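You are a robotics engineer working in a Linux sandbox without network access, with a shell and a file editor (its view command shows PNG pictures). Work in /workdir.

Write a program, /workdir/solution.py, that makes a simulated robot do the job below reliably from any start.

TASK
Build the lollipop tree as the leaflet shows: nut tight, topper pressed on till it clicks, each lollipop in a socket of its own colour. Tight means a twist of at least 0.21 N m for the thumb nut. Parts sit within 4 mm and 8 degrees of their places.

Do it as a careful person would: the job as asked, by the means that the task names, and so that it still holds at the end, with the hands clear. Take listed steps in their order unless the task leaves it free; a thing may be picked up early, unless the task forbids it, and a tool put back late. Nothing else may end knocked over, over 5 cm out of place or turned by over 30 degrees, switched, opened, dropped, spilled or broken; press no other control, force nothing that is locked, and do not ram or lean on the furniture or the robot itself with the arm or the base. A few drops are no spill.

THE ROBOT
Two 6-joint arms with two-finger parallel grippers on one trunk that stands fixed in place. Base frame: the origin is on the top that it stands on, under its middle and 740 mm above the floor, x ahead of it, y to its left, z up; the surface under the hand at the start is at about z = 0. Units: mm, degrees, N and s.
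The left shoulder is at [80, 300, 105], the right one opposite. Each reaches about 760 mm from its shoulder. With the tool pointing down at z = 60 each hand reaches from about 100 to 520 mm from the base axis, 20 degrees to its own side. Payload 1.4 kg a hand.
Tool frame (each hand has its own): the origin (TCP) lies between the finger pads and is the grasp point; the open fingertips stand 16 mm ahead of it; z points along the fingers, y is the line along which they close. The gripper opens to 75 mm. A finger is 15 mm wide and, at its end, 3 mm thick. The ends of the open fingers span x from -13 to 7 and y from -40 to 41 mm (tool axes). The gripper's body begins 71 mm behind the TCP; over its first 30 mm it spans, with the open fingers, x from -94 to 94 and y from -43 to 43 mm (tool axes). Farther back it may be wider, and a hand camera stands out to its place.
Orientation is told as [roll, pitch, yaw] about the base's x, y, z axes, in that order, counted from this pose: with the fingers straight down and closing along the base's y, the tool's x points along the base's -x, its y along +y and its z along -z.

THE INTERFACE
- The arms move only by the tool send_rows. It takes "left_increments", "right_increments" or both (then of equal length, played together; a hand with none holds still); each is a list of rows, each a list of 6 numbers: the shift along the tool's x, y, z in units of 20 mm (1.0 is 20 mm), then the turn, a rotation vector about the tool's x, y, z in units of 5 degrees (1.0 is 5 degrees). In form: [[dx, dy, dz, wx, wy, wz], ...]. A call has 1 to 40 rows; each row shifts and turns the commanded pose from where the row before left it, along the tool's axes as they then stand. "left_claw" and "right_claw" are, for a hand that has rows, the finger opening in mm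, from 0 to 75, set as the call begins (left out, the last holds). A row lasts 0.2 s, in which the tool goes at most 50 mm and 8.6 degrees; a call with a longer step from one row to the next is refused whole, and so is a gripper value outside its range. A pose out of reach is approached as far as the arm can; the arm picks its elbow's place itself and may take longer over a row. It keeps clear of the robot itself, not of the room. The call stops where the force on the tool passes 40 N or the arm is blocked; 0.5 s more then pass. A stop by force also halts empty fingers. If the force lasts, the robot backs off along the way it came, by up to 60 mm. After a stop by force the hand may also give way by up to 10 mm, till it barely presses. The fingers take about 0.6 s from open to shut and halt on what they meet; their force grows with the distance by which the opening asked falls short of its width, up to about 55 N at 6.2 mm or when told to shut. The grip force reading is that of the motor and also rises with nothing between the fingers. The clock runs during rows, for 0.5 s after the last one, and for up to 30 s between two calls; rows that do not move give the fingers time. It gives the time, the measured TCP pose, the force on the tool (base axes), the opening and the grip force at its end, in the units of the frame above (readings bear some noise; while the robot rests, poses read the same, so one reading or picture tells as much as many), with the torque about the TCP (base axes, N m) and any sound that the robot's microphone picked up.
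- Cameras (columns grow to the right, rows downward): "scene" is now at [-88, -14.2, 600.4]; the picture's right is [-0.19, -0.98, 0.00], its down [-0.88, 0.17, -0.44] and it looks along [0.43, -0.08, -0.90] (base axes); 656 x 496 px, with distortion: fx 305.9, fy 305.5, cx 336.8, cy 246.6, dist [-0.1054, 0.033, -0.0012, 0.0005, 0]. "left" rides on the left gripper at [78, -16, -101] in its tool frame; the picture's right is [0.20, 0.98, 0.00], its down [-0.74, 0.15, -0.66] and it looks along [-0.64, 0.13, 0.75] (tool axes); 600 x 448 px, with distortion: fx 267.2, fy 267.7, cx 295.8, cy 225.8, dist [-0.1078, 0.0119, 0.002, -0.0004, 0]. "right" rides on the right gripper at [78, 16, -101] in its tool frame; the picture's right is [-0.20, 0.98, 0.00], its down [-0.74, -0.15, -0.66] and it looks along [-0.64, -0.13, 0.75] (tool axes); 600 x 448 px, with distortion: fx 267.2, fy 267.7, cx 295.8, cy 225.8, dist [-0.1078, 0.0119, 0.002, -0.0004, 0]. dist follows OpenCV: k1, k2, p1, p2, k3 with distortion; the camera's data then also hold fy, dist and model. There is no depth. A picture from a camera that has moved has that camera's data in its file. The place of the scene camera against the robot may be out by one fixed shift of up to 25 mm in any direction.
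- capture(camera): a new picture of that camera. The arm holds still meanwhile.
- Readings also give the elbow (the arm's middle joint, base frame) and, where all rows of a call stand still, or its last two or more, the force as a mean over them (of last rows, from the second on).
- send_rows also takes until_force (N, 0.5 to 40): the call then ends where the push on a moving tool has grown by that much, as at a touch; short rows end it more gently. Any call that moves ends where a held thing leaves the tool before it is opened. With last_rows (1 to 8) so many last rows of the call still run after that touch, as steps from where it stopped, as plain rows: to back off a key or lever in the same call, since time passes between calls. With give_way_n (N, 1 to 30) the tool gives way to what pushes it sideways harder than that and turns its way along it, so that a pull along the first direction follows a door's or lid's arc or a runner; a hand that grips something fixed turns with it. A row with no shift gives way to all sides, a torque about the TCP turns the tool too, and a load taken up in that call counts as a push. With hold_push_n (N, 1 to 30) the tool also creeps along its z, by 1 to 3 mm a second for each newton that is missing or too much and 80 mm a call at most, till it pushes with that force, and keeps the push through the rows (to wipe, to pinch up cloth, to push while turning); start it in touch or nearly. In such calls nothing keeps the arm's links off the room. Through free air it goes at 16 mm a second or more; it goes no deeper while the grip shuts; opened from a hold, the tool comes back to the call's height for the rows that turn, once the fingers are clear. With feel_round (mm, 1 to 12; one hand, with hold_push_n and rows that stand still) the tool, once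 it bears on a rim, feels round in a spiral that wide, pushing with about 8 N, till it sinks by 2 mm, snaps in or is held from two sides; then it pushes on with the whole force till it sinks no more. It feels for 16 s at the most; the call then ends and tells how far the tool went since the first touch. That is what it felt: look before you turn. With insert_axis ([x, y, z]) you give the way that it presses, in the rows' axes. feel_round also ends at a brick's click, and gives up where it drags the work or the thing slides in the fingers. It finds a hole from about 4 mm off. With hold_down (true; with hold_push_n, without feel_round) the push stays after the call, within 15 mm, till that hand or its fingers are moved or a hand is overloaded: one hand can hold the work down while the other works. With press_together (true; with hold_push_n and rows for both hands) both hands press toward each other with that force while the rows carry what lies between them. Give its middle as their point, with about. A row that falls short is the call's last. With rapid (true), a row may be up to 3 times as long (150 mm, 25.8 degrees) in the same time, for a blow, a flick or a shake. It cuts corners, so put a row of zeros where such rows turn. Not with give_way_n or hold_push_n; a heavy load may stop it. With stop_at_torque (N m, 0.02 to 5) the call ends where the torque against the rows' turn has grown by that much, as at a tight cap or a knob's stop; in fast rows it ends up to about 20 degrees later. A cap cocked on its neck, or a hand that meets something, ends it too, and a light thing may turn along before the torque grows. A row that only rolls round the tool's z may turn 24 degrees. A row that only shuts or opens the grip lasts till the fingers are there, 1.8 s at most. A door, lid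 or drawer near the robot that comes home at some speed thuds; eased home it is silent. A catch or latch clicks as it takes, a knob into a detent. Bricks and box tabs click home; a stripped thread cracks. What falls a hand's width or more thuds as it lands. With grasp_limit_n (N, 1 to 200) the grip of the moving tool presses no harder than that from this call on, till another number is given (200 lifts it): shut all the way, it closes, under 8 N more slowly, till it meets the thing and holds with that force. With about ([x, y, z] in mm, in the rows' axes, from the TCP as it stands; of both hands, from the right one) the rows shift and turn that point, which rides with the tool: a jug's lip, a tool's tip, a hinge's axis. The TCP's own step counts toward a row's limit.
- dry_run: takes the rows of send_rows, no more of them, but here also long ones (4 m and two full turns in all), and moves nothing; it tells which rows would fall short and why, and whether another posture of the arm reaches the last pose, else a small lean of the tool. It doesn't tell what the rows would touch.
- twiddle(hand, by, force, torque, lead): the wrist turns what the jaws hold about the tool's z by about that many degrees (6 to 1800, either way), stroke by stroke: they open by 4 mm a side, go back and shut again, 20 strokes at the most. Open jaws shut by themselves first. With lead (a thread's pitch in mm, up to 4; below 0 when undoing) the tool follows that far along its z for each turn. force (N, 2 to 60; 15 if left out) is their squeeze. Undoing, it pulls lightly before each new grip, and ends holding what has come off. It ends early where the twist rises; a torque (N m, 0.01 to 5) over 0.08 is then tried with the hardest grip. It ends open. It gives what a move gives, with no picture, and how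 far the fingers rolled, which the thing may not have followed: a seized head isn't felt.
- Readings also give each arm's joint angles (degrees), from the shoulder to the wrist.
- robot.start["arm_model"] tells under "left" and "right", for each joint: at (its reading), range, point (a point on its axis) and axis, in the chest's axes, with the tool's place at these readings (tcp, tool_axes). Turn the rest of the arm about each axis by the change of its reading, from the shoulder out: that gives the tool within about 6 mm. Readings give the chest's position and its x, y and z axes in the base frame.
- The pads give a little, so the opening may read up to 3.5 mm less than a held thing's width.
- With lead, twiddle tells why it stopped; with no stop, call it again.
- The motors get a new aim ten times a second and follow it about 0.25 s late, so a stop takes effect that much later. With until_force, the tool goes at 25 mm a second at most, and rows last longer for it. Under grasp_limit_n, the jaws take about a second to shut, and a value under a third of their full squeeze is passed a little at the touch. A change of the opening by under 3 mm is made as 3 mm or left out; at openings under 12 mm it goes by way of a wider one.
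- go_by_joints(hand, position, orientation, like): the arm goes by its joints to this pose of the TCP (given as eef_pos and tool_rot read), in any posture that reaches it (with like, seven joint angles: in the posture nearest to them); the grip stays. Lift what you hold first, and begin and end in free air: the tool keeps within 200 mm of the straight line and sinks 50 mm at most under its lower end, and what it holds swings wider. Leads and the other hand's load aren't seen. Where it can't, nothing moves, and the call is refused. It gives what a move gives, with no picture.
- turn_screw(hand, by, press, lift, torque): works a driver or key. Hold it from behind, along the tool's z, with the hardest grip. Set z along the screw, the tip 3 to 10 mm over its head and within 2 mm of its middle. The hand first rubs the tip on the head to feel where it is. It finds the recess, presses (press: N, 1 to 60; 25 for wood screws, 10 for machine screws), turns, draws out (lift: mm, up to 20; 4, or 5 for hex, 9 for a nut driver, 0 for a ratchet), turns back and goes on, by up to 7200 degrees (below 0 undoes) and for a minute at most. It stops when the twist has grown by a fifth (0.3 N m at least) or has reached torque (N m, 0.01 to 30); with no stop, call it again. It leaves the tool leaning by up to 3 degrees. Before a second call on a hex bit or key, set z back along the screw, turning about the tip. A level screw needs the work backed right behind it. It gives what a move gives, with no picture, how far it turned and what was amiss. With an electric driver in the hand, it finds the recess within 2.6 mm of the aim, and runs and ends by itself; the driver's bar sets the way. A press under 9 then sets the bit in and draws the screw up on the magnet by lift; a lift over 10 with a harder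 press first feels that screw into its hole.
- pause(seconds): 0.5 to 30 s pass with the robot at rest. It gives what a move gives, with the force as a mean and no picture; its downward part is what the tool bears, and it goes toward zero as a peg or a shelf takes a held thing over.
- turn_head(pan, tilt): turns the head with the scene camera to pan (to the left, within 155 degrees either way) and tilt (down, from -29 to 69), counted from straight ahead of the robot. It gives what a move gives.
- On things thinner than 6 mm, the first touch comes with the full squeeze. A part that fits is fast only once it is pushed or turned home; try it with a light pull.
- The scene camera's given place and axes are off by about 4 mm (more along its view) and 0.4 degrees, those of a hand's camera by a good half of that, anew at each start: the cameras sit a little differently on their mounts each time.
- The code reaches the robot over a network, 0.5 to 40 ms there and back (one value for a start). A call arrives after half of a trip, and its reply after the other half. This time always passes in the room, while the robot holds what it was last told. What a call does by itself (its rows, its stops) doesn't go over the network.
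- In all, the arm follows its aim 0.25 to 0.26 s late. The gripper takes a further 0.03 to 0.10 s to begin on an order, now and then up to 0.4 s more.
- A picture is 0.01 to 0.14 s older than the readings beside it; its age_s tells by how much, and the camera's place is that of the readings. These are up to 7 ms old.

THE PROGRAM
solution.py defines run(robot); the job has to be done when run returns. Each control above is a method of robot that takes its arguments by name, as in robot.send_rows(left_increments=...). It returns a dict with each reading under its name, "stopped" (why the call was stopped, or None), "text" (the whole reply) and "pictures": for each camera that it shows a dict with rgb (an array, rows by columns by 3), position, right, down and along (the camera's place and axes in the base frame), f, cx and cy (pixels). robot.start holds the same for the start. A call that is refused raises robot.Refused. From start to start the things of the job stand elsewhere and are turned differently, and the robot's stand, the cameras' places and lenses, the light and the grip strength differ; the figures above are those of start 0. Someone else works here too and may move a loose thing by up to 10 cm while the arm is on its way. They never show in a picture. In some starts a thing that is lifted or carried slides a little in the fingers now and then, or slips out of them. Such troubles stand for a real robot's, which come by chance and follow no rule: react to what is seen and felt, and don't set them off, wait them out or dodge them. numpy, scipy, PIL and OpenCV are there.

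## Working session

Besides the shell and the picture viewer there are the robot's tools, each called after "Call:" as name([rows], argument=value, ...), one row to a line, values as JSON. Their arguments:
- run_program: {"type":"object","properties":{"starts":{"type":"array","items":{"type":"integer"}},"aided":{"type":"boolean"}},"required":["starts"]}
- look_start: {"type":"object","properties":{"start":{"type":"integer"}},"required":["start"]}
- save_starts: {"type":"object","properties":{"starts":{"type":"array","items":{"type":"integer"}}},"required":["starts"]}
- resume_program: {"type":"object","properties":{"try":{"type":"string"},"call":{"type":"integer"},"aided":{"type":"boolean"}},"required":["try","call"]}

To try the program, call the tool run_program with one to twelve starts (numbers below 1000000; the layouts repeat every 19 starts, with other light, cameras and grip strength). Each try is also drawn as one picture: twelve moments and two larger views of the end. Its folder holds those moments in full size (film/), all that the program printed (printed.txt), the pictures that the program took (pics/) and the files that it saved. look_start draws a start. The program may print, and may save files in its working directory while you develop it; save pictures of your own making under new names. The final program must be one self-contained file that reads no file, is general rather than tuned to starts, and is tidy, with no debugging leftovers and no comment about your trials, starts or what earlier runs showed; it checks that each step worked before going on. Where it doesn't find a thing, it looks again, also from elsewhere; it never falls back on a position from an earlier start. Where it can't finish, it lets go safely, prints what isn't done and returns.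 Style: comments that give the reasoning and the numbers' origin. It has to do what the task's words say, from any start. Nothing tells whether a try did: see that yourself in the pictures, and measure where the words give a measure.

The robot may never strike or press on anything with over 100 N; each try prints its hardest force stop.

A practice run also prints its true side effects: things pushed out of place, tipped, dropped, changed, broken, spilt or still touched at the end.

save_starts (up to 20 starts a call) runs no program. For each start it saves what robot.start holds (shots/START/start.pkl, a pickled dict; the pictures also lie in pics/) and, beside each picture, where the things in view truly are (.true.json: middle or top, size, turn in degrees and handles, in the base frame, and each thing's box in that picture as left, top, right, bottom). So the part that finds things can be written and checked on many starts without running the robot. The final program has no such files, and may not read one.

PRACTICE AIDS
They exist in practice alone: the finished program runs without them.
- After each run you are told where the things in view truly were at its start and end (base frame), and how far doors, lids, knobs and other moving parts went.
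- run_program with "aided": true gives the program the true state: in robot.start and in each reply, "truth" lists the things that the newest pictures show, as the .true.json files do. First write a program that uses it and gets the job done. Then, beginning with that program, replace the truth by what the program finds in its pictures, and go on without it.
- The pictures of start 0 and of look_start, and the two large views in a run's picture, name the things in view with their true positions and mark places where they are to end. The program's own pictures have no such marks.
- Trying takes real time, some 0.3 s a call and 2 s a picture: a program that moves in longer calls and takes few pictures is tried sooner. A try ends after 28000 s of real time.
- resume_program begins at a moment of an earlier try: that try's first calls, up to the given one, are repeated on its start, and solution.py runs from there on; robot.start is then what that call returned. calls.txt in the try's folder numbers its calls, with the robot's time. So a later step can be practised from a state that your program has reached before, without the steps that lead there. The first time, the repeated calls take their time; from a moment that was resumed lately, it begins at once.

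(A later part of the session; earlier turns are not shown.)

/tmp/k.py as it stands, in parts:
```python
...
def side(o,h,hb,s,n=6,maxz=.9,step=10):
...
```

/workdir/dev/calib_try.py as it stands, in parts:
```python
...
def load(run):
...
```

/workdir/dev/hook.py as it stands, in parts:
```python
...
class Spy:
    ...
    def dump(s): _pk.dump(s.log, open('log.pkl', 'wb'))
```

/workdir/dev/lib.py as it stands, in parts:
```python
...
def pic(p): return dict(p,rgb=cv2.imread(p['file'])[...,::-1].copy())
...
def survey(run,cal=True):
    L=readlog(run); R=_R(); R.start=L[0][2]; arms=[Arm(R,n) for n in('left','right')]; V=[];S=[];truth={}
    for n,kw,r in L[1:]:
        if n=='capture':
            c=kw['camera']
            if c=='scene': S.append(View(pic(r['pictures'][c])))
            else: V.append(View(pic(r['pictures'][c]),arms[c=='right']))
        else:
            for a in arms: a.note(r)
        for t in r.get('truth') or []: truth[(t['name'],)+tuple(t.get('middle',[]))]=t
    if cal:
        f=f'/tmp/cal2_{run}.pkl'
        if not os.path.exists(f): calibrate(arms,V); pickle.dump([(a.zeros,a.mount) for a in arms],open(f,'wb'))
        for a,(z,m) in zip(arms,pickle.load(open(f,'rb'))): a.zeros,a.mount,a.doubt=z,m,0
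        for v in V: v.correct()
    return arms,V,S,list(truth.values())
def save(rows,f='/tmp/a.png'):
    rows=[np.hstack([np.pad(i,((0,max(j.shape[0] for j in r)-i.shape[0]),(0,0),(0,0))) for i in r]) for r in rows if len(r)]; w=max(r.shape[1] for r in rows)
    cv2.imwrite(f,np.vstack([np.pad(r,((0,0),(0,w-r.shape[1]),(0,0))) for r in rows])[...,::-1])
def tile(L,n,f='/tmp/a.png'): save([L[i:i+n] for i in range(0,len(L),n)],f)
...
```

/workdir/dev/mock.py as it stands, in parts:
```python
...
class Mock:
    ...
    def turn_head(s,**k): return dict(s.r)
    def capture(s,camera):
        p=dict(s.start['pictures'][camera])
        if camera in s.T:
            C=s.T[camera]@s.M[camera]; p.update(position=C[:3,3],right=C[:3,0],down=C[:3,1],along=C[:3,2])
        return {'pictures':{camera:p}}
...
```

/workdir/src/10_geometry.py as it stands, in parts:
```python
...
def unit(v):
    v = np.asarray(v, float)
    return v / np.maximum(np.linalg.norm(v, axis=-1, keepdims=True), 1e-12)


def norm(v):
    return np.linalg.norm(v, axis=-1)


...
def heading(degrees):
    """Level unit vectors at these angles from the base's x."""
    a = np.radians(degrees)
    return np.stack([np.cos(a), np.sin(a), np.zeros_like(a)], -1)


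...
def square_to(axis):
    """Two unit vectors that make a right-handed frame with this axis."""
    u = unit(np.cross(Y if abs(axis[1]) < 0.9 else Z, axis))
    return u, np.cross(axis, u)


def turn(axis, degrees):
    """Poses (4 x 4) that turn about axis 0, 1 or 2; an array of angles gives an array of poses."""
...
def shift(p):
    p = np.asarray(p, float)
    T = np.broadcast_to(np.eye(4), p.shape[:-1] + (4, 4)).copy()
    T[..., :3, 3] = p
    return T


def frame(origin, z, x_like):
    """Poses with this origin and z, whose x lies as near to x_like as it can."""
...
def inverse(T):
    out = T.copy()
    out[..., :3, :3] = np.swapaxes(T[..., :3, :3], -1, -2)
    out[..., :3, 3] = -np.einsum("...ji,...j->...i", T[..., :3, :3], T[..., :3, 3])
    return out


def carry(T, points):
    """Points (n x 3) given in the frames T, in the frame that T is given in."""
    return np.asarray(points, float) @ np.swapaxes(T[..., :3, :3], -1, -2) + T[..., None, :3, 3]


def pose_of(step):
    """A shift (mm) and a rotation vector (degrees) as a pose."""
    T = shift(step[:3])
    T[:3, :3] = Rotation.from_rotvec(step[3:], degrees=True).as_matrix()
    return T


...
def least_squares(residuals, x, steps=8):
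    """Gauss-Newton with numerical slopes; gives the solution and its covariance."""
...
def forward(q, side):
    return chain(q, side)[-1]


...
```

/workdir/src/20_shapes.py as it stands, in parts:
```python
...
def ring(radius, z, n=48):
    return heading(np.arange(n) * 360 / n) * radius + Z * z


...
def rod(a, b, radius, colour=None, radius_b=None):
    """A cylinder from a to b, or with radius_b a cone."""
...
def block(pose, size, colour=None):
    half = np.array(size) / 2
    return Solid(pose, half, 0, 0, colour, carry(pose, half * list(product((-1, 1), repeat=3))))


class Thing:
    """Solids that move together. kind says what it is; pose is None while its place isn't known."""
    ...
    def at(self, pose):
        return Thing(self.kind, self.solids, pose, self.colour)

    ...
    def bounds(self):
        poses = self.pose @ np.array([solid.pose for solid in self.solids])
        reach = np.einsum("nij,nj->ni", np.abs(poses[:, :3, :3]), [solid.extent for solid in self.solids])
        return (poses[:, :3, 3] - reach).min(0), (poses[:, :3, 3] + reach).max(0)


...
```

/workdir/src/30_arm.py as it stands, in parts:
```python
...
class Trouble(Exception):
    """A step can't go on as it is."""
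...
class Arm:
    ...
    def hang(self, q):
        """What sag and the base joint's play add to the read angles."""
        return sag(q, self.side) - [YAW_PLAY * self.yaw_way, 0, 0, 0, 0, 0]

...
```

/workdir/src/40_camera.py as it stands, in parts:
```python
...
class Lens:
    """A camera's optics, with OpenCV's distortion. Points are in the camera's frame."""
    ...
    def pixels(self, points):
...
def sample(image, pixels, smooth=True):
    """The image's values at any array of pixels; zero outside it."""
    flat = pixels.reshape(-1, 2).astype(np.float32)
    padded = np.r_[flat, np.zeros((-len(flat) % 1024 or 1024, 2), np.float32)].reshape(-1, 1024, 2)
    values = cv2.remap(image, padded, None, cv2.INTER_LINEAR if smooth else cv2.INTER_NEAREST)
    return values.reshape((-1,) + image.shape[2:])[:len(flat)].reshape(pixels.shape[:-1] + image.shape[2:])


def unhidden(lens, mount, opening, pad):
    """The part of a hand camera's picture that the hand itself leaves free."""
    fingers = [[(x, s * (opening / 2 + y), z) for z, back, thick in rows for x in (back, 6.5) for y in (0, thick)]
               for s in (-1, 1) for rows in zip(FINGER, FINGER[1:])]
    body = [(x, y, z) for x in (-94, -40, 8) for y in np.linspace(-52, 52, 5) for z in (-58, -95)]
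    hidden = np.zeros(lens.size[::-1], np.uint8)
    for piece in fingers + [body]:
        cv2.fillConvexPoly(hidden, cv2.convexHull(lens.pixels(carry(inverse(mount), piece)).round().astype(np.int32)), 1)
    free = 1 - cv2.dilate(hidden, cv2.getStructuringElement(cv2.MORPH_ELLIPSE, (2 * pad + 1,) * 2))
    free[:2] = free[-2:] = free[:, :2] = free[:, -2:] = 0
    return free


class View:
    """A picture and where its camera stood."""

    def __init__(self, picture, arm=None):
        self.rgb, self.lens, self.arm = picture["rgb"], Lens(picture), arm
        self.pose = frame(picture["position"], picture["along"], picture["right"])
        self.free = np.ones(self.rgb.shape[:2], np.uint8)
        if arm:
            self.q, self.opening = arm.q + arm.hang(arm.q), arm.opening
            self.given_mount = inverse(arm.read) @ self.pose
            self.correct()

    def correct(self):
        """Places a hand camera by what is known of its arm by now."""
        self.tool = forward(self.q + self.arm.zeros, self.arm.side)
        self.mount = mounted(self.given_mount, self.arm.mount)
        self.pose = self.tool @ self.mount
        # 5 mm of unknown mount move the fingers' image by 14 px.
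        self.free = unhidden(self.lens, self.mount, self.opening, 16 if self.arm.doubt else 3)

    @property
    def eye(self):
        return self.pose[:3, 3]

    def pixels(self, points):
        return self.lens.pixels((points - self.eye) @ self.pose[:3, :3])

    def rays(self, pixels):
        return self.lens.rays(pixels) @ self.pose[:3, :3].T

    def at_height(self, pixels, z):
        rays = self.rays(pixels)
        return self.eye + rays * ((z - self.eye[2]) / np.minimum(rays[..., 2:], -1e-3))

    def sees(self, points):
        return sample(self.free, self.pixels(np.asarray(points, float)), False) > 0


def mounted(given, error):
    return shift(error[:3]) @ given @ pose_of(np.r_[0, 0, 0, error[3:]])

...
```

View /tmp/a.png

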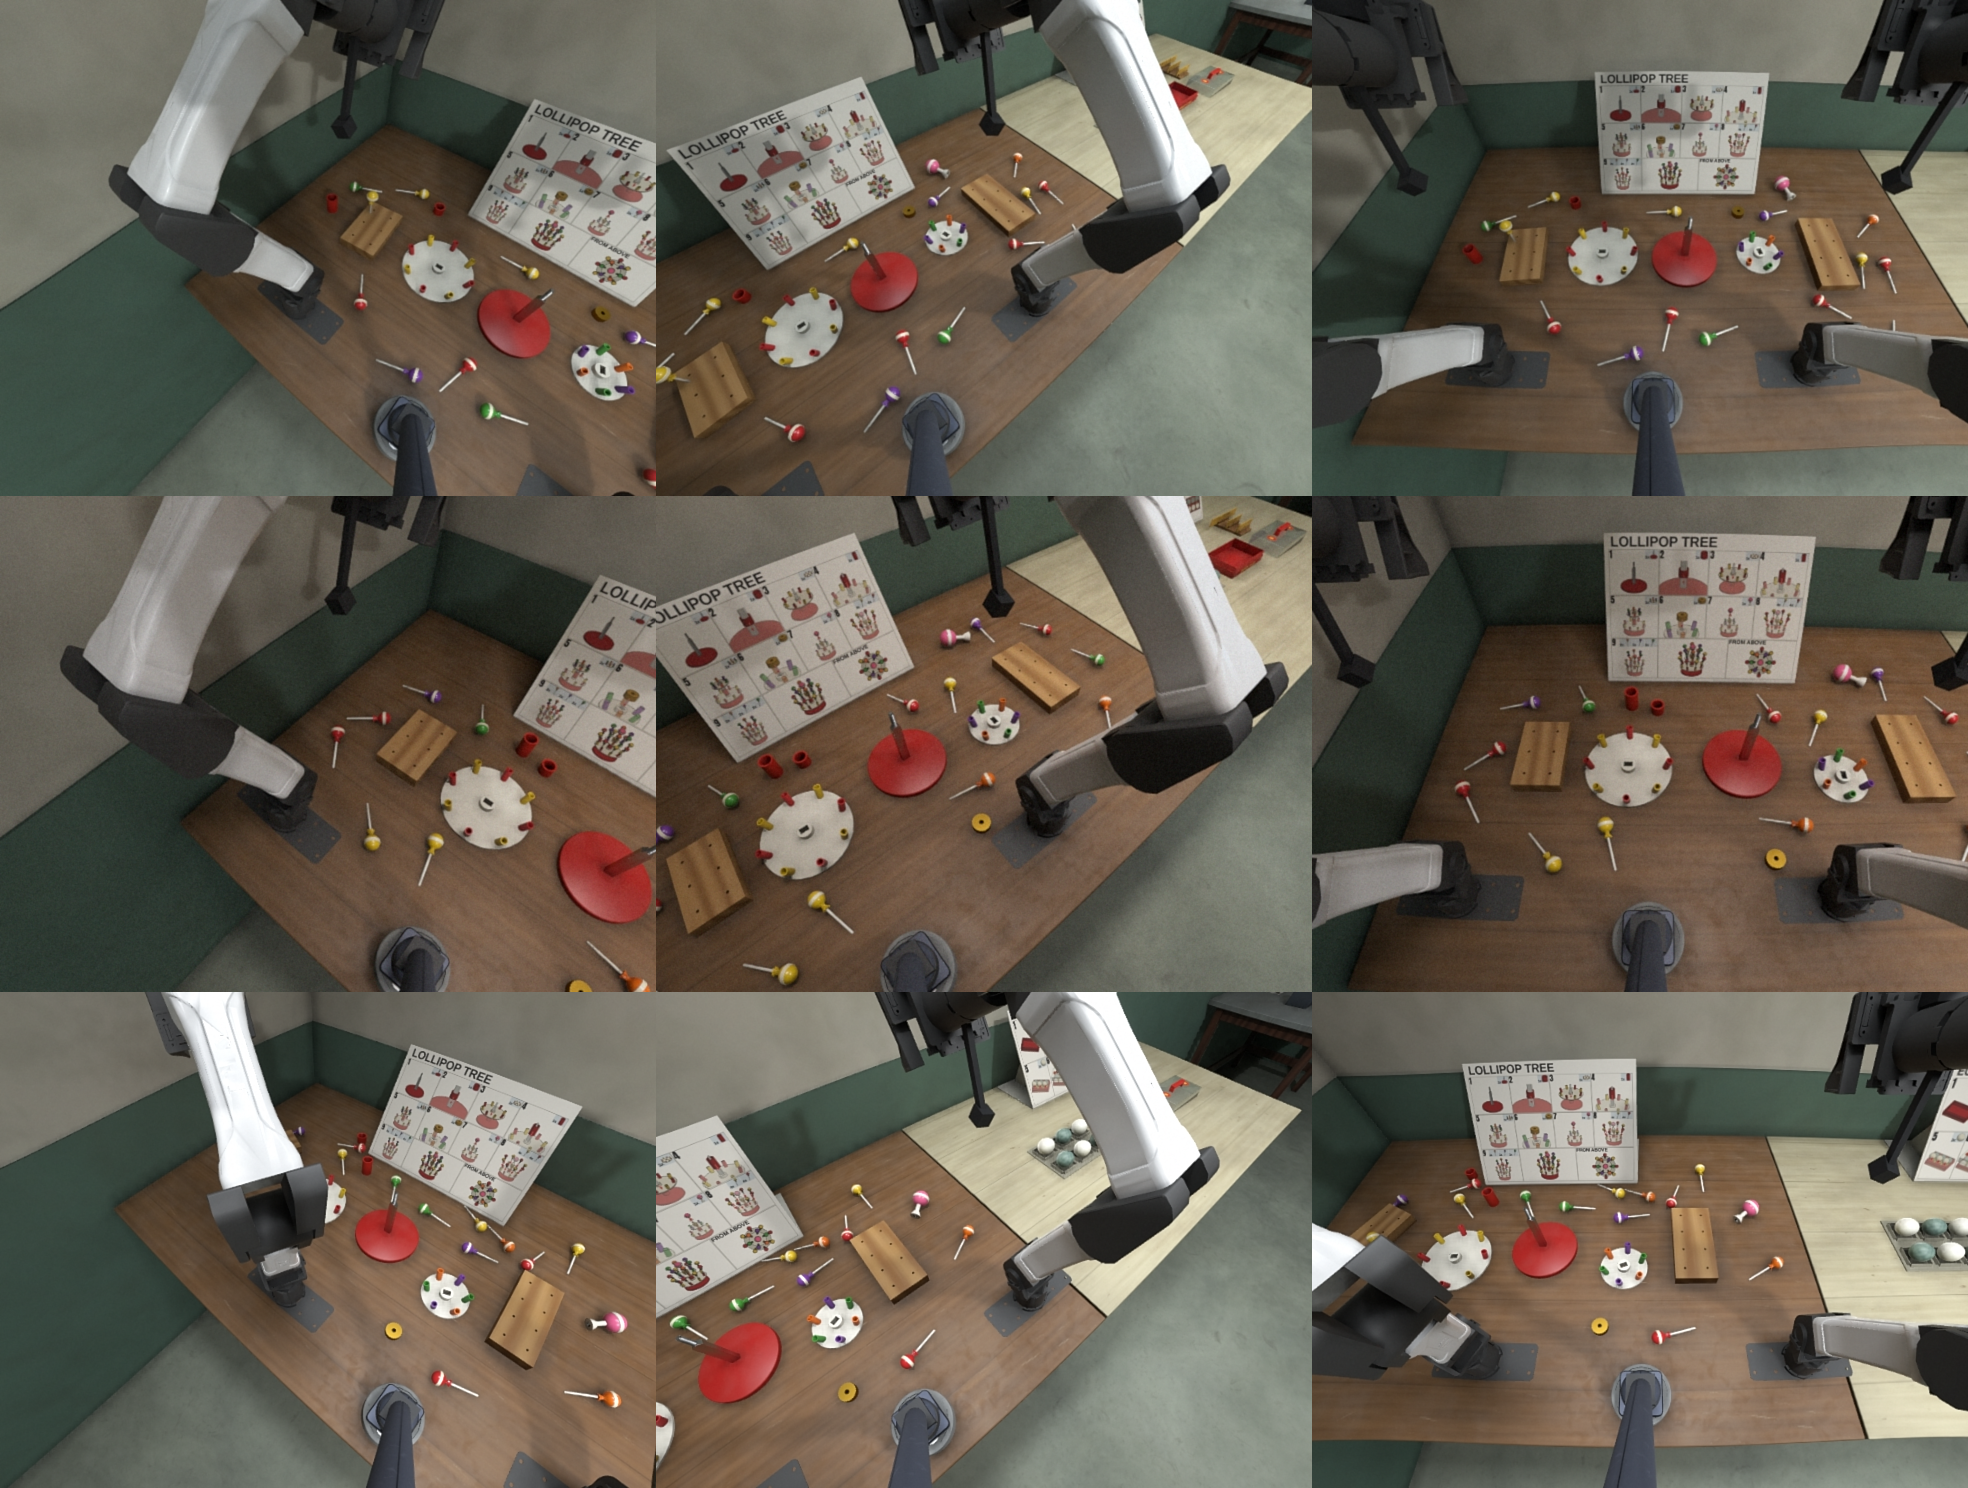

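```bash
cd /workdir; sed -i "s/t.get('middle',\[\])/t['centre']/" dev/lib.py; python - <<'E'
exec(open('/workdir/dev/lib.py').read())
H=np.zeros((400,400)); Cc=np.zeros((400,400,3)); H2=H.copy(); C2=Cc.copy()
def add(H,C,a,b,p):
    i=np.clip(b.astype(int),0,399); j=np.clip(a.astype(int),0,399)
    np.add.at(H,(i,j),1); np.add.at(C,(i,j),p)
for k in range(12):
    arms,V,S,T=survey(f'006_start{k}')
    for v in V[::2]:
        im=cv2.GaussianBlur(v.rgb.astype(np.float32),(0,0),.8)
        g=norm(np.stack([cv2.Sobel(im,-1,1,0),cv2.Sobel(im,-1,0,1)],-1).reshape(448,600,6))/8/(im.sum(-1)+30)
        p=im[(v.free>0)&(g<.025)&(im.sum(-1)>45)]
        l=np.log(p+6); add(H,Cc,200+100*(l[:,0]-l[:,1]),300-100*(l[:,1]-l[:,2]),p)
        c=p/p.sum(1,keepdims=True); add(H2,C2,150+400*(c[:,0]-(c[:,1]+c[:,2])/2)*.6,220-400*(c[:,1]-c[:,2])*.866*.9,p)
    w=[np.median(np.log(sample(v.rgb,v.pixels(np.random.default_rng(0).uniform([100,-300,0],[500,400,0],(3000,3))))[v.sees(np.random.default_rng(0).uniform([100,-300,0],[500,400,0],(3000,3)))]+6.)@[[1,0,0],[-1,1,1],[0,-1,0]],0) for v in (V[3],V[6],V[16],V[20],S[2])]
    print(k,np.array(w).T.round(2).tolist())
o=[]
for h,c in((H,Cc),(H2,C2)):
    m=c/np.maximum(h,1)[...,None]; m=m/np.maximum(m.max(-1,keepdims=True),1)*255*np.clip(np.log10(h+1)/3,0,1)[...,None]
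    m=cv2.resize(m.astype(np.uint8),None,fx=2,fy=2,interpolation=0); m[::100,::6]=255; m[::6,::100]=255; o.append(m)
save([o])
E
```

```text
0 [[0.19, 0.2, 0.2, 0.19, 0.21], [0.18, 0.19, 0.25, 0.22, 0.24], [4.62, 4.68, 4.49, 4.41, 4.42]]
1 [[0.3, 0.3, 0.28, 0.24, 0.28], [0.29, 0.3, 0.31, 0.21, 0.28], [4.68, 4.7, 4.49, 4.49, 4.36]]
2 [[0.18, 0.15, 0.23, 0.23, 0.24], [0.19, 0.16, 0.3, 0.28, 0.27], [4.66, 4.68, 4.65, 4.47, 4.52]]
3 [[0.17, 0.17, 0.21, 0.22, 0.24], [0.16, 0.16, 0.29, 0.31, 0.26], [4.79, 4.74, 4.61, 4.52, 4.64]]
4 [[0.21, 0.23, 0.24, 0.22, 0.26], [0.31, 0.29, 0.35, 0.28, 0.34], [4.61, 4.71, 4.26, 4.2, 4.52]]
5 [[0.27, 0.27, 0.23, 0.23, 0.25], [0.24, 0.24, 0.19, 0.18, 0.22], [4.49, 4.49, 4.13, 4.3, 4.3]]
6 [[0.21, 0.19, 0.19, 0.21, 0.23], [0.19, 0.19, 0.19, 0.22, 0.23], [4.84, 4.78, 4.61, 4.56, 4.65]]
7 [[0.25, 0.22, 0.23, 0.25, 0.28], [0.21, 0.19, 0.23, 0.24, 0.25], [4.71, 4.71, 4.65, 4.54, 4.6]]
8 [[0.18, 0.18, 0.21, 0.21, 0.18], [0.18, 0.18, 0.2, 0.2, 0.2], [4.48, 4.53, 4.55, 4.37, 4.43]]
9 [[0.27, 0.23, 0.27, 0.27, 0.26], [0.26, 0.19, 0.26, 0.25, 0.26], [4.5, 4.52, 4.5, 4.42, 4.57]]
10 [[0.2, 0.17, 0.2, 0.23, 0.25], [0.2, 0.18, 0.23, 0.29, 0.25], [4.58, 4.69, 4.52, 4.54, 4.5]]
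11 [[0.22, 0.24, 0.26, 0.25, 0.26], [0.25, 0.25, 0.26, 0.21, 0.29], [4.51, 4.74, 4.49, 4.48, 4.3]]
```

View /tmp/a.png

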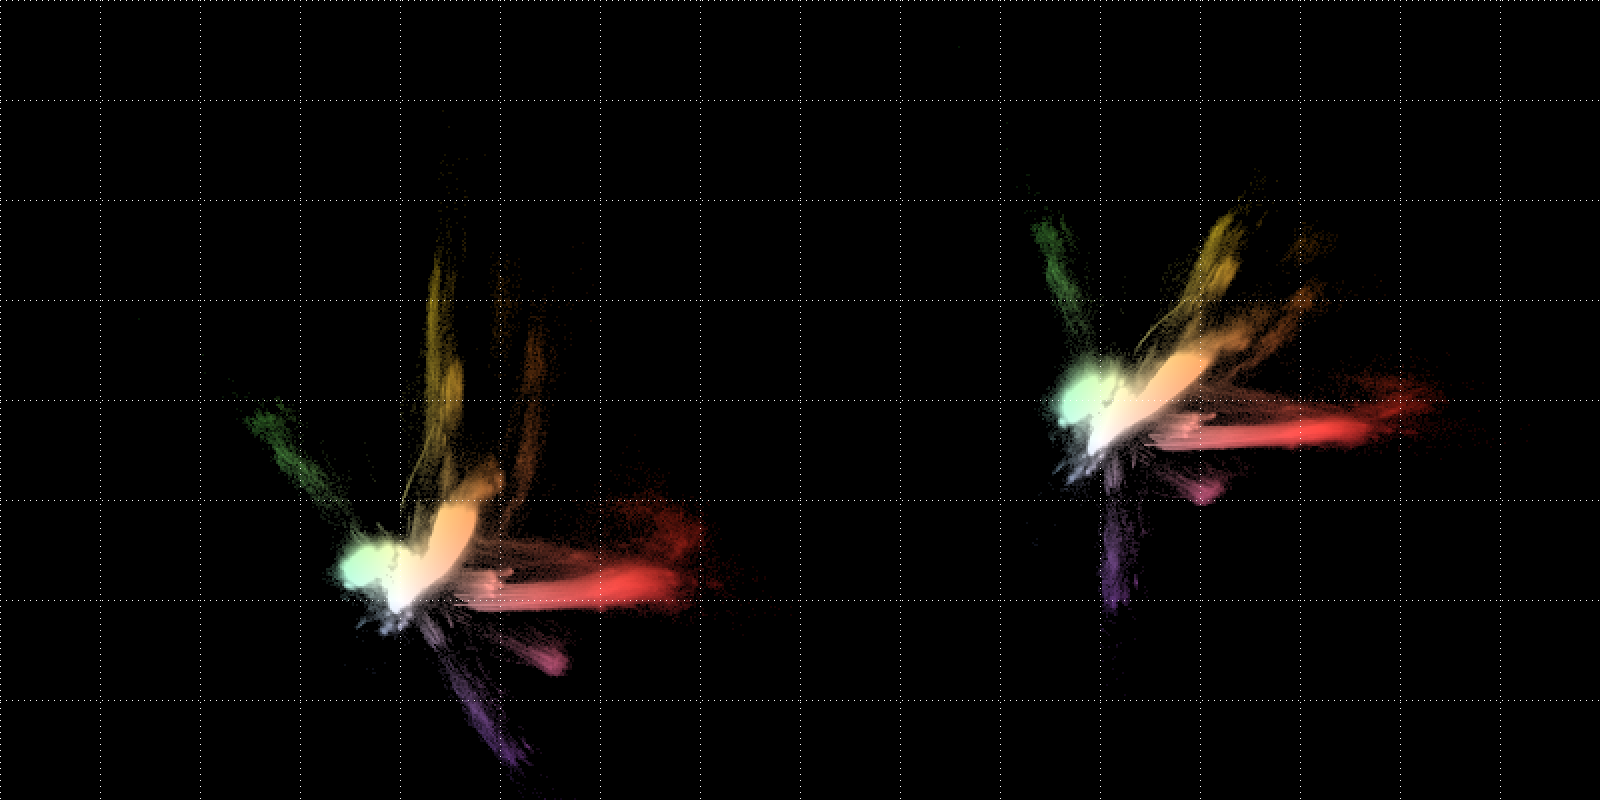

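```bash
cd /workdir; python - <<'E'
s=open('src/40_camera.py').read()
a=s.index('class View:'); 
s=s[:a]+'''class View:
    """A picture and where its camera stood. Its owner is an arm or the head."""

    def __init__(self, picture, owner):
        self.rgb, self.lens, self.owner = picture["rgb"], Lens(picture), owner
        self.given = frame(picture["position"], picture["along"], picture["right"])
        self.on_hand = isinstance(owner, Arm)
        if self.on_hand:
            self.q, self.opening = owner.q + owner.hang(owner.q), owner.opening
            self.given = inverse(owner.read) @ self.given
        self.correct()

    def correct(self):
        """Places the camera by what is known of its errors by now."""
        self.pose = self.mount = mounted(self.given, self.owner.mount)
        self.free = np.ones(self.rgb.shape[:2], np.uint8)
        if self.on_hand:
            self.tool = forward(self.q + self.owner.zeros, self.owner.side)
            self.pose = self.tool @ self.mount
            # 5 mm of unknown mount move the fingers' image by 14 px.
            self.free = unhidden(self.lens, self.mount, self.opening, 16 if self.owner.doubt else 3)
        self.free[:2] = self.free[-2:] = self.free[:, :2] = self.free[:, -2:] = 0

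    @property
    def eye(self):
        return self.pose[:3, 3]

    def pixels(self, points):
        return self.lens.pixels((points - self.eye) @ self.pose[:3, :3])

    def rays(self, pixels):
        return self.lens.rays(pixels) @ self.pose[:3, :3].T

    def scale(self, point):
        """Pixels to the millimetre at a point."""
        return self.lens.focus[0] / norm(point - self.eye)

    def sees(self, points):
        return sample(self.free, self.pixels(np.asarray(points, float)), False) > 0

    def colours(self, points):
        return sample(self.rgb, self.pixels(points)).astype(np.float32)


class Head:
    """The head with the scene camera."""

    def __init__(self, robot):
        self.robot, self.mount = robot, np.zeros(6)

    def look(self, pan):
        self.robot.turn_head(pan=float(pan), tilt=55)  # at this tilt the table's whole depth is in the picture
        return View(self.robot.capture(camera="scene")["pictures"]["scene"], self)


def snap(arm):
    return View(arm.robot.capture(camera=arm.name)["pictures"][arm.name], arm)


def mounted(given, error):
    return shift(error[:3]) @ given @ pose_of(np.r_[0, 0, 0, error[3:]])


def ray_misses(first, second, a, b):
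    """For rays a and b from the camera poses first and second, two angles: by which they fail to
    meet, and by which they fail to meet on the table."""
    a, b = np.einsum("...ij,...j->...i", first[..., :3, :3], a), np.einsum("...ij,...j->...i", second[..., :3, :3], b)
    apart, normal = first[..., :3, 3] - second[..., :3, 3], np.cross(a, b)
    skew = np.sum(normal * apart, 1) / np.hypot(norm(np.cross(a, apart)), norm(np.cross(b, apart)))
    grounded = unit(apart - a * first[..., 2, 3:] / np.minimum(a[:, 2:], -0.05))
    return skew, np.sum(np.cross(b, grounded) * unit(normal), 1) / 2


def common_features(views):
    """Spots of wood grain and print that two views share: rows of both views' numbers, a weight and two rays."""
    sift, found = cv2.SIFT_create(900, contrastThreshold=0.012, enable_precise_upscale=True), []
    for view in views:
        spots, looks = sift.detectAndCompute(cv2.cvtColor(view.rgb, cv2.COLOR_RGB2GRAY), view.free)
        if len(spots) < 2:
            raise Trouble("a camera shows nothing")
        found.append((view.lens.rays([spot.pt for spot in spots]), np.sqrt(looks / looks.sum(1, keepdims=True))))
    rows = []
    for i, j in combinations(range(len(views)), 2):
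        unlike = 1 - found[i][1] @ found[j][1].T
        best = unlike.argmin(1)
        two_best = np.partition(unlike, 1, axis=1)
        a, b = found[i][0], found[j][0][best]
        # A match has to stand out from the next best, and agree with the readings within 7 degrees.
        good = (two_best[:, 0] < 0.6 * two_best[:, 1]) & (np.abs(ray_misses(views[i].pose, views[j].pose, a, b)[0]) < 0.12)
        a, b = a[good], b[good]
        if len(a) < 12:
            continue
        _, fitting = cv2.findEssentialMat(a[:, :2] / a[:, 2:], b[:, :2] / b[:, 2:], np.eye(3), cv2.RANSAC, 0.99, 0.004, 60)
        n = 0 if fitting is None else np.count_nonzero(fitting)
        if n >= 12:  # no pair of views counts for more than 25 spots: they share its cameras' errors
            keep = np.flatnonzero(fitting)[::1 + n // 60]
            rows.append(np.c_[np.tile([i, j, min(1, np.sqrt(25 / len(keep)))], (len(a), 1)), a, b][keep])
    if not rows:
        raise Trouble("the pictures have nothing in common")
    return np.concatenate(rows)


def calibrate(arms, head, views):
    """Finds the joints' zeros and the cameras' mounts; tells how far rays still miss (px).

    Two rays to one spot have to meet, and those to wood grain have to meet at z = 0.
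    """
    rows = common_features(views)
    first, second = rows[:, :2].T.astype(int)
    # How large the errors may be, by the robot's description: for each arm the zeros (degrees)
    # and its camera's place (mm) and turn (degrees), then the same for the head's camera.
    spread = np.array(([2.5] * 6 + [2.5] * 3 + [0.3] * 3) * 2 + [15.0] * 3 + [0.4] * 3)
    given = np.array([view.given for view in views])
    q = np.array([view.q if view.on_hand else np.zeros(6) for view in views])

    def misses(x):
        errors = x * spread
        poses = mounted(given, errors[24:])
        for arm, own in zip(arms, errors[:24].reshape(2, 12)):
            mine = [view.owner is arm for view in views]
            poses[mine] = forward(q[mine] + own[:6], arm.side) @ mounted(given[mine], own[6:])
        return np.concatenate(ray_misses(poses[first], poses[second], rows[:, 3:6], rows[:, 6:])) * views[0].lens.focus[0]

    x = np.zeros(30)
    for scale in (20, 10, 5, 2.5, 1.5, 1, 1, 0.7, 0.7):  # px; false matches fade out as it shrinks
        skew, height = np.split(misses(x), 2)
        trust = rows[:, 2] / np.sqrt(1 + (skew / scale) ** 2) / scale
        weights = np.r_[trust, trust / (1 + (height / scale) ** 2) * (scale < 3)]
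        x, _ = least_squares(lambda x: np.r_[weights * misses(x), x], x, 1)
    for arm, own in zip(arms, (x * spread)[:24].reshape(2, 12)):
        arm.zeros, arm.mount, arm.doubt = own[:6], own[6:], 0.0
    head.mount = (x * spread)[24:]
    for view in views:
        view.correct()
    return np.median(np.abs(misses(x)[:len(rows)]))
'''
s=s.replace('''    free = 1 - cv2.dilate(hidden, cv2.getStructuringElement(cv2.MORPH_ELLIPSE, (2 * pad + 1,) * 2))
    free[:2] = free[-2:] = free[:, :2] = free[:, -2:] = 0
    return free
''','''    return 1 - cv2.dilate(hidden, cv2.getStructuringElement(cv2.MORPH_ELLIPSE, (2 * pad + 1,) * 2))
''')
open('src/40_camera.py','w').write(s)
s=open('dev/lib.py').read()
s=s.replace("V=[];S=[];","V=[];S=[];head=Head(R);").replace("View(pic(r['pictures'][c])))","View(pic(r['pictures'][c]),head))")
s=s.replace("calibrate(arms,V); pickle.dump([(a.zeros,a.mount) for a in arms],open(f,'wb'))","print('miss',calibrate(arms,head,V+S).round(2),end=' '); pickle.dump([(a.zeros,a.mount) for a in arms]+[head.mount],open(f,'wb'))")
s=s.replace("        for v in V: v.correct()","        head.mount=pickle.load(open(f,'rb'))[2]\n        for v in V+S: v.correct()").replace("for a,(z,m) in zip(arms,pickle.load(open(f,'rb')))","for a,(z,m) in zip(arms,pickle.load(open(f,'rb'))[:2])").replace('cal2_','cal3_')
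open('dev/lib.py','w').write(s)
E
cat > src/50_parts.py <<'E'


# ----------------------------------------------------------------------------------------------
# The kit. Sizes (mm) were measured in calibrated pictures of the parts.
# ----------------------------------------------------------------------------------------------

DIM = dict(head=13.0, twist0=12, twist1=24, twistr0=2.5, twistr1=5, stick=2.0, length=77.0,
           base_r=74, base_h=12, sleeve_r=14.2, sleeve_s=22, sleeve_l=45, nut_r=16, nut_h=13,
           ball=19.5, stem=5, cone0=39, foot=56, foot_r=13, large_r=82, small_r=52, disc_h=4, large_ring=70, small_ring=40,
           lean=15, socket_l=25, socket_r=5.5, hub_r=13, hub_h=13, rack_w=90, rack_s=140, rack_l=190, rack_h=25,
           leaf_w=420, leaf_h=300, leaf_lean=22)


def lollipop(colour):
    """Its origin is the head's middle; z runs down the stick."""
    D = DIM
    return Thing("lollipop", [ball((0, 0, 0), D['head'], colour), rod(Z * D['twist0'], Z * D['twist1'], D['twistr0'], colour, D['twistr1']),
                              rod(Z * D['twist1'], Z * D['length'], D['stick'], "white")], colour=colour)


def topper():
    D = DIM
    return Thing("topper", [ball((0, 0, 0), D['ball'], "pink"), rod(Z * 19, Z * D['cone0'], D['stem'], "white"),
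                            rod(Z * D['cone0'], Z * D['foot'], D['stem'], "white", D['foot_r'])], colour="pink")


def sleeve(kind):
    D = DIM
    return Thing(kind, [rod(0 * Z, Z * D['sleeve_s' if kind == "short sleeve" else 'sleeve_l'], D['sleeve_r'], "red")], colour="red")


def nut():
    D = DIM
    return Thing("nut", [rod(0 * Z, Z * D['nut_h'], D['nut_r'], "brass")], colour="brass")


def tier(kind):
    D = DIM
    size = kind.split()[0]
    colours = ("red", "yellow") * 4 if size == "large" else ("green", "purple", "orange") * 2
    solids = [rod(0 * Z, Z * D['disc_h'], D[size + '_r'], "white"), rod(Z * D['disc_h'], Z * D['hub_h'], D['hub_r'])]
    for k, colour in enumerate(colours):
        out = heading(np.array(360.0 * k / len(colours)))
        foot = out * D[size + '_ring'] + Z * D['disc_h']
        solids.append(rod(foot, foot + D['socket_l'] * unit(Z + out * np.tan(np.radians(D['lean']))), D['socket_r'], colour))
    return Thing(kind, solids, colour="white")


def base():
    D = DIM
    return Thing("base", [rod(0 * Z, Z * D['base_h'], D['base_r'], "red"), block(shift(Z * 65), (16, 10, 110)), rod(Z * 120, Z * 151, 4)], colour="red")


def rack(length):
    D = DIM
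    return Thing("rack", [block(shift(Z * D['rack_h'] / 2), (D['rack_s' if length < 160 else 'rack_l'], D['rack_w'], D['rack_h']), "pine")], colour="pine")


def leaflet():
    D = DIM
    return Thing("leaflet", [block(turn(1, D['leaf_lean']) @ shift((2, 0, D['leaf_h'] / 2)), (4, D['leaf_w'], D['leaf_h']), "white")], colour="white")
E
cat > src/60_fitting.py <<'E'


# ----------------------------------------------------------------------------------------------
# Laying a thing's shape over pictures
# ----------------------------------------------------------------------------------------------

# Each colour as a stretch in the plane of log(red / green) and log(green / blue), from its look in
# glare to its look in shade, and half the stretch's width. Lights and cameras shift it by 0.06.
COLOURS = {"red": ((0.65, 0.02), (1.6, 0.3), 0.24), "orange": ((0.68, 0.7), (0.72, 1.6), 0.2),
           "yellow": ((0.15, 0.85), (0.2, 1.9), 0.2), "brass": ((0.26, 0.9), (0.42, 1.7), 0.24),
           "green": ((-0.45, 0.55), (-0.8, 1.05), 0.24), "purple": ((0.25, -0.35), (0.6, -0.9), 0.2),
           "pink": ((0.5, -0.2), (0.85, -0.38), 0.14), "wood": ((0.16, 0.18), (0.34, 0.42), 0.12),
           "white": ((0.0, 0.0), (0.06, 0.1), 0.17), "pine": ((0.26, 0.42), (0.45, 0.65), 0.13)}


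def tint(rgb):
    logs = np.log(rgb.astype(np.float32) + 6)  # the 6 keeps the grain of dark pixels from counting as colour
    return logs[..., 0] - logs[..., 1], logs[..., 1] - logs[..., 2]


def likeness(tints, colour):
    """From 0 to 1, how well tints match a colour."""
    (a, b), (far_a, far_b), width = COLOURS[colour]
    a, b, da, db = tints[0] - a, tints[1] - b, far_a - a, far_b - b
    along = np.clip((a * da + b * db) / (da * da + db * db), 0, 1)
    return np.clip(2 - 1.5 * np.hypot(a - along * da, b - along * db) / width, 0, 1)


def contrast(inside, outside, colour):
    """From 0 to 1, how much two colours look like the two sides of the edge of a thing of this colour."""
    own = likeness(tint(inside), colour)
    if colour in ("white", "pine"):  # pale things differ from the table more in brightness than in tint
        channel = 2 if colour == "white" else 1
        return own * np.clip(np.log((inside[..., channel] + 6) / (outside[..., channel] + 6)) / 0.3, 0, 1)
    return np.clip(own - likeness(tint(outside), colour), 0, 1)


def outline(solid, eye, spacing):
    """Points on a solid's outline as seen from the eye, with outward directions; in the thing's frame."""
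    middle = solid.pose[:3, 3]
    ahead, distance = unit(middle - eye), norm(middle - eye)
    across = np.array(square_to(ahead))
    if solid.corners is None:
        n = max(12, int(2 * np.pi * solid.skin / spacing))
        out, lean = ring(1, 0, n)[:, :2] @ across, solid.skin / distance
        return middle + solid.skin * (out * np.sqrt(1 - lean**2) - ahead * lean), out
    rays = solid.corners - eye
    flat = rays @ across.T / np.maximum(rays @ ahead, 1)[:, None] * distance
    hull = cv2.convexHull(flat.astype(np.float32), returnPoints=False)[:, 0]
    hull = np.r_[hull, hull[0]]
    length = np.r_[0, np.cumsum(norm(np.diff(flat[hull], axis=0)))]
    n = int(np.clip(length[-1] / spacing, 12, 70))
    where = np.interp((np.arange(n) + 0.5) / n * length[-1], length, np.arange(len(hull)))
    a, b = solid.corners[hull[where.astype(int)]], solid.corners[hull[where.astype(int) + 1]]
    points = a + (b - a) * (where % 1)[:, None]
    out = unit(np.cross(b - a, points - eye))
    return points, out * np.sign(np.sum(out * (points - middle), 1))[:, None]


def hidden(points, eye, things):
    """For each point, whether one of the things stands between it and the eye."""
    steps = np.r_[1.5:20:2.5, 20:70:5, 70:260:9]
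    way = points[:, None] + unit(eye - points)[:, None] * np.minimum(steps, norm(eye - points)[:, None])[..., None]
    low, high, covered = way.min((0, 1)), way.max((0, 1)), np.zeros(len(points), bool)
    for thing in things:
        a, b = thing.bounds()
        if (a < high).all() and (b > low).all():
            covered |= (thing.distance(way) < -0.2).any(1)
    return covered


class Edges:
    """A thing's outline in one view, and where the picture shows an edge near each point of it."""

    def __init__(self, thing, view, reach, others):
        self.view, eye = view, carry(inverse(thing.pose), [view.eye])[0]
        scale = view.scale(thing.place)
        pieces = [(k, *outline(solid, eye, max(1.5, 2.5 / scale))) for k, solid in enumerate(thing.solids) if solid.colour]
        solid = np.concatenate([np.full(len(points), k) for k, points, _ in pieces])
        points, out = (np.concatenate([piece[k] for piece in pieces]) for k in (1, 2))
        placed, beside = carry(thing.pose, points), carry(thing.pose, points + 0.5 * out)
        shown = view.sees(placed)
        if shown.any():
            shown[shown] = ~hidden(beside[shown], view.eye, [thing, *others])
        self.solid, self.points = solid[shown], points[shown]
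        pixels = view.pixels(placed[shown])
        tangent = unit(view.pixels(placed + np.cross(beside - placed, unit(placed - view.eye)))[shown] - pixels)
        self.normal = tangent[:, ::-1] * [1, -1]
        self.normal *= np.sign(np.sum(self.normal * (view.pixels(beside[shown]) - pixels), 1))[:, None]
        self.pixels, self.strength = pixels, np.zeros(len(pixels))
        if len(pixels):
            self.search(thing, max(1.5, reach * scale), scale)

    def search(self, thing, reach, scale):
        """Colours are read every half pixel across the outline, and compared 2 px to either side."""
        n = int(np.ceil(2 * reach))
        offsets = np.arange(-n - 4, n + 5) / 2
        across = self.pixels[:, None] + self.normal[:, None] * offsets[:, None]
        rgb, free = sample(self.view.rgb, across).astype(np.float32), sample(self.view.free, across, False)
        inside, outside, score = rgb[:, :-8].copy(), rgb[:, 8:], np.zeros((len(rgb), 2 * n + 1))
        for k in np.unique(self.solid):
            solid, mine = thing.solids[k], self.solid == k
            if solid.corners is not None and solid.radius and solid.radius * scale < 2.5:
                inside[mine] = rgb[mine, 2:-6]  # a thin rod is narrower than that
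            score[mine] = contrast(inside[mine], outside[mine], solid.colour)
        # The edge lies where the colour changes fastest from the inner one to the outer one.
        slope = np.sum((rgb[:, 3:-5] - rgb[:, 5:-3]) * unit(inside - outside), -1)
        score *= free[:, :-8] * free[:, 8:]
        best = (score * np.sqrt(np.maximum(slope, 0)) / (1 + (offsets[4:-4] / reach) ** 2 / 2)).argmax(1)
        rows = np.arange(len(rgb))
        way = unit(inside[rows, best] - outside[rows, best])
        near = best[:, None] + np.arange(1, 8)
        drop = np.maximum(-np.diff(np.sum(rgb[rows[:, None], near] * way[:, None], -1)), 0) ** 2 + 1e-6
        found = np.sum(drop * (offsets[near[:, :-1]] + 0.25), 1) / drop.sum(1)
        self.pixels = self.pixels + self.normal * found[:, None]
        self.strength = score[rows, best] * np.clip(slope[rows, best] / 6, 0, 1)

    def misses(self, pose):
        return np.sum((self.view.pixels(carry(pose, self.points)) - self.pixels) * self.normal, 1)


class Fit:
    """The pose at which a thing's outline best meets the edges in some views.

    spread tells how far the present pose may be out: mm along and degrees about the given axes,
    through the thing's origin. share is, for each solid, the part of its visible outline that was
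    found, and count the number of outline points that it rests on.
    """

    def __init__(self, thing, views, spread, reaches=(5, 2.5, 1.2), others=(), axes=np.eye(4)):
        about = shift(thing.place) @ frame(np.zeros(3), axes[:3, 2], axes[:3, 0])
        rest, spread, x = inverse(about) @ thing.pose, np.array(spread, float), np.zeros(6)

        def posed(x):
            return about @ pose_of(x * spread) @ rest

        for reach in reaches:
            edges = [Edges(thing.at(posed(x)), view, reach, others) for view in views]

            def misses(x):
                pose = posed(x)
                return np.concatenate([np.zeros(0)] + [e.misses(pose) for e in edges])

            strength = np.concatenate([np.zeros(0)] + [e.strength for e in edges])
            # Neighbouring points share their errors, so a view counts as 25 of them at the most.
            weight = np.concatenate([np.zeros(0)] + [e.strength * min(1, 5 / np.sqrt(e.strength.sum() + 1)) for e in edges])
            wide = np.concatenate([np.zeros(0)] + [np.full(len(e.points), reach * e.view.scale(thing.place)) for e in edges])
            for narrowing in (0.6, 0.35, 0.2):
                tolerance = np.maximum(0.5, wide * narrowing)
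                trust = weight / tolerance / np.sqrt(1 + (misses(x) / tolerance) ** 2)
                x, covariance = least_squares(lambda x: np.r_[trust * misses(x), x], x, 1)
        self.pose, self.doubt = posed(x), np.sqrt(np.diag(covariance)) * spread
        solid = np.concatenate([np.zeros(0, int)] + [e.solid for e in edges])
        self.count = np.bincount(solid, minlength=len(thing.solids))
        met = (strength > 0.3) & (np.abs(misses(x)) < np.maximum(1.0, 0.6 * wide))
        self.share = np.bincount(solid, met, len(thing.solids)) / np.maximum(self.count, 1)
        self.quality, self.edges = met.sum() / max(len(met), 1), edges
E
python - <<'E'
exec(open('/workdir/dev/lib.py').read())
for k in range(12):
    t=time.time(); arms,V,S,T=survey(f'006_start{k}'); old=pickle.load(open(f'/tmp/cal2_006_start{k}.pkl','rb'))
    print(k,len(T),round(time.time()-t,1),S[0].owner.mount,np.r_[arms[0].zeros-old[0][0],arms[0].mount[:3]-old[0][1][:3]])
E
```

```text
miss 0.24 0 17 3.4 [ -8.17   2.63 -13.29   0.23  -0.46  -0.3 ] [ 0.01  0.01  0.04 -0.06  0.03  0.01  0.51  0.04 -0.32]
miss 0.18 1 19 3.9 [-1.61 -9.73 -8.48  0.24 -1.18 -1.16] [-0.09  0.18 -0.16  0.13  0.   -0.03  0.13 -0.02 -0.19]
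miss 0.27 2 19 3.0 [ -3.23   1.48 -29.84   0.91  -0.18  -0.47] [-0.03  0.45 -0.27  0.05 -0.03  0.03  0.45  0.93 -0.41]
miss 0.23 3 17 2.9 [  7.68   3.66 -29.41   0.22   1.02   1.51] [-0.04  0.04  0.06  0.19 -0.08 -0.    0.73 -0.23 -0.31]
miss 0.22 4 18 3.7 [-0.57  0.88 -5.12 -0.43  0.47  0.15] [ 0.    0.03 -0.15  0.15 -0.02 -0.02 -0.19  0.08 -0.16]
miss 0.21 5 17 3.6 [  5.02  -7.03 -15.82  -0.43  -0.46  -0.49] [ 0.01  0.13 -0.17  0.08  0.02 -0.    0.21  0.16  0.09]
miss 0.27 6 19 3.6 [-12.45 -10.1  -16.14  -0.28   0.48   0.03] [ 0.1  -0.52  0.64 -0.39 -0.04 -0.02  0.25 -0.85  0.67]
miss 0.22 7 17 3.5 [ -3.06  -7.66 -19.33  -0.17   0.12  -0.29] [-0.19  0.19 -0.13  0.09 -0.19 -0.25 -1.15 -1.16 -0.43]
miss 0.22 8 16 3.6 [-10.24  -4.11 -24.46  -0.09  -1.39  -1.99] [-0.1   0.08 -0.12  0.04  0.02  0.05  0.05  0.38  0.29]
miss 0.21 9 18 3.2 [ -0.53   7.83 -19.53  -0.06  -0.     0.39] [-0.13 -0.27 -0.14  0.17 -0.    0.09  1.22 -0.09  0.98]
miss 0.21 10 17 3.1 [ -8.11  -8.77 -23.99  -0.27   0.54   0.05] [-0.05  0.43 -0.56  0.49 -0.22 -0.22  1.03 -1.73  0.84]
miss 0.24 11 18 3.5 [ -4.7    0.29 -10.17  -0.19  -0.02  -0.74] [-0.05  0.24 -0.42  0.42 -0.03 -0.06  0.75 -0.65 -0.91]
```

```bash
cd /workdir; cat > /tmp/t.py <<'E'
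exec(open('/workdir/dev/lib.py').read())
for k in (0,1,3,8,10):
    arms,V,S,T=survey(f'006_start{k}'); A=V+S; rows=common_features(A); f,s=rows[:,:2].T.astype(int)
    P=np.array([v.pose for v in A])
    for i in range(3):
        m=(s==len(V)+i)&(f<len(V)); r=rows[m]
        def ms(x): return np.concatenate(ray_misses(P[f[m]],mounted(S[i].given,x),r[:,3:6],r[:,6:]))*267
        x=S[0].owner.mount.copy(); m0=np.median(abs(ms(x)[:m.sum()]))
        for sc in (5,2,1,.7,.7):
            a,b=np.split(ms(x),2); w=1/np.sqrt(1+(a/sc)**2); w=np.r_[w,w/(1+(b/sc)**2)]
            x,c=least_squares(lambda x:np.r_[w*ms(x),x/100],x,2)
        print(k,i,m.sum(),m0.round(2),np.median(abs(ms(x)[:m.sum()])).round(2),x,np.sqrt(np.diag(c))[:3])
    for a in (0,1):
        for b in (0,1):
            m=(s<len(V))&(f//13==a)&(s//13==b)
            if m.any(): sk,h=np.array(ray_misses(P[f[m]],P[s[m]],rows[m,3:6],rows[m,6:]))*267; print('   ',a,b,m.sum(),np.median(abs(sk)).round(2),(abs(h)<1).mean().round(2),np.median(h[abs(h)<2]).round(2),end='')
    print()
E
python /tmp/t.py
```

```text
0 0 441 0.19 0.18 [-1.04  7.79 -4.88 -0.48 -0.55  0.13] [2.18 3.44 3.02]
0 1 483 0.16 0.15 [-3.27  7.14 -5.34 -0.12  0.12 -0.46] [3.28 3.5  4.6 ]
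0 2 503 0.19 0.18 [-3.1   4.63 -6.62 -0.35 -0.33 -0.28] [2.13 2.49 2.78]
    0 0 802 0.36 0.14 -1.02    0 1 593 0.26 0.1 -0.78    1 1 748 0.3 0.36 -0.38
1 0 555 0.15 0.15 [ -5.67  -6.21 -15.28   0.53  -0.67  -1.25] [1.19 3.59 1.51]
1 1 636 0.14 0.11 [ 3.23 -8.2  -2.73 -0.07 -0.82 -1.39] [1.06 1.92 1.2 ]
1 2 612 0.16 0.15 [ -8.4   -6.34 -17.77   1.02  -0.92  -1.24] [1.1  3.89 1.47]
    0 0 1330 0.19 0.22 -0.71    0 1 1073 0.19 0.04 -0.88    1 1 662 0.25 0.21 -0.42
3 0 444 0.15 0.14 [23.54 -2.57 -8.28 -1.02 -0.33  2.01] [3.5  3.97 4.69]
3 1 418 0.19 0.16 [ 12.86   7.03 -16.8   -0.51   1.68   1.46] [3.18 3.56 4.64]
3 2 495 0.18 0.15 [ 13.66  -0.94 -21.93  -0.46   0.71   1.55] [3.29 3.23 4.44]
    0 0 740 0.3 0.28 -0.54    0 1 376 0.22 0.0 1.78    1 1 695 0.42 0.32 -0.34
8 0 458 0.18 0.14 [ 2.82  6.36 -5.24 -1.62 -1.65 -1.27] [1.71 4.43 2.13]
8 1 439 0.16 0.12 [ -0.57   2.   -13.04  -0.7   -0.49  -2.19] [2.12 2.52 2.5 ]
8 2 451 0.22 0.14 [-0.22  5.74 -9.32 -1.37 -0.77 -1.89] [1.42 3.62 1.65]
    0 0 772 0.3 0.27 -0.55    0 1 606 0.18 0.04 -0.99    1 1 634 0.29 0.23 -0.62
10 0 356 0.16 0.14 [ 3.94 -5.17 -7.53 -1.37 -0.01  0.8 ] [3.92 4.12 5.97]
10 1 278 0.14 0.13 [ -5.09 -16.81 -21.96  -0.75   0.18  -0.18] [3.14 5.3  4.34]
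10 2 332 0.18 0.17 [ -0.18 -10.07 -10.33  -1.4    0.39   0.27] [2.69 3.26 3.73]
    0 0 639 0.33 0.31 -0.35    0 1 600 0.24 0.05 -0.97    1 1 516 0.27 0.26 -0.48
```

```bash
cd /workdir; cat > src/65_finding.py <<'E'


# ----------------------------------------------------------------------------------------------
# Finding things
# ----------------------------------------------------------------------------------------------

CELL = 4.0
# Cells over all that the arms can reach, and somewhat more.
GRID = np.stack(np.meshgrid(np.arange(-200, 900, CELL), np.arange(-1000, 1000, CELL), [0.0], indexing="ij"), -1)[:, :, 0]


def table_colour(view):
    """The median colour of the table's wood in a view."""
    rgb = view.rgb[::6, ::6][view.free[::6, ::6] > 0]
    wood = rgb[(likeness(tint(rgb), "wood") > 0.5) & (rgb[:, 0] > 45)]
    return np.median(wood if len(wood) > 50 else rgb, 0)


def stands_out(rgb, colour, table):
    """From 0 to 1, how much pixels look like this colour rather than like the table."""
    tints = tint(rgb)
    if colour == "white":  # twice the wood's blue in the same light, and a third more in a shadow
        return likeness(tints, colour) * np.clip(np.log((rgb[..., 2] + 6) / (table[2] + 6)) / 0.25 - 1, 0, 1)
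    if colour == "pine":  # yellower than the table by 0.2, and lighter
        yellower = np.clip((tints[1] - tint(table)[1]) / 0.1 - 0.4, 0, 1)
        return yellower * (tints[0] > 0.15) * (tints[1] < 0.75) * np.clip(rgb[..., 1] / table[1] * 3 - 2.2, 0, 1)
    return likeness(tints, colour)


def from_above(views, colour, z):
    """For each cell at this height, the share of the views that show this colour there; 0 if unseen."""
    points, total, weights = (GRID + Z * z).astype(np.float32), 0, 0.02
    for view in views:
        pixels = view.pixels(points)
        rays = points - view.eye.astype(np.float32)
        weight = sample(view.free, pixels, False) * (-rays[..., 2] / norm(rays)) ** 2  # a flat view is easily blocked
        total = total + weight * sample(stands_out(view.rgb.astype(np.float32), colour, table_colour(view)).astype(np.float32), pixels)
        weights = weights + weight
    return (total / weights).astype(np.float32)
E
cat > /tmp/t.py <<'E'
exec(open('/workdir/dev/lib.py').read())
L=[]
for k in (0,4,6,8):
    arms,V,S,T=survey(f'006_start{k}'); t=time.time()
    r=[]
    for W in (V+S,S):
        m=np.stack([from_above(W,c,z) for c,z in (('pine',25),('white',4),('red',12))],-1)
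        r.append((m[::-1,::-1]*255).astype(np.uint8)); r.append(np.repeat((from_above(W,'wood',0)[::-1,::-1,None]*255).astype(np.uint8),3,-1))
    print(time.time()-t); L.append(r)
save(L)
E
python /tmp/t.py
```

```text
1.5644803047180176
1.5450119972229004
1.5310947895050049
1.487626314163208
```

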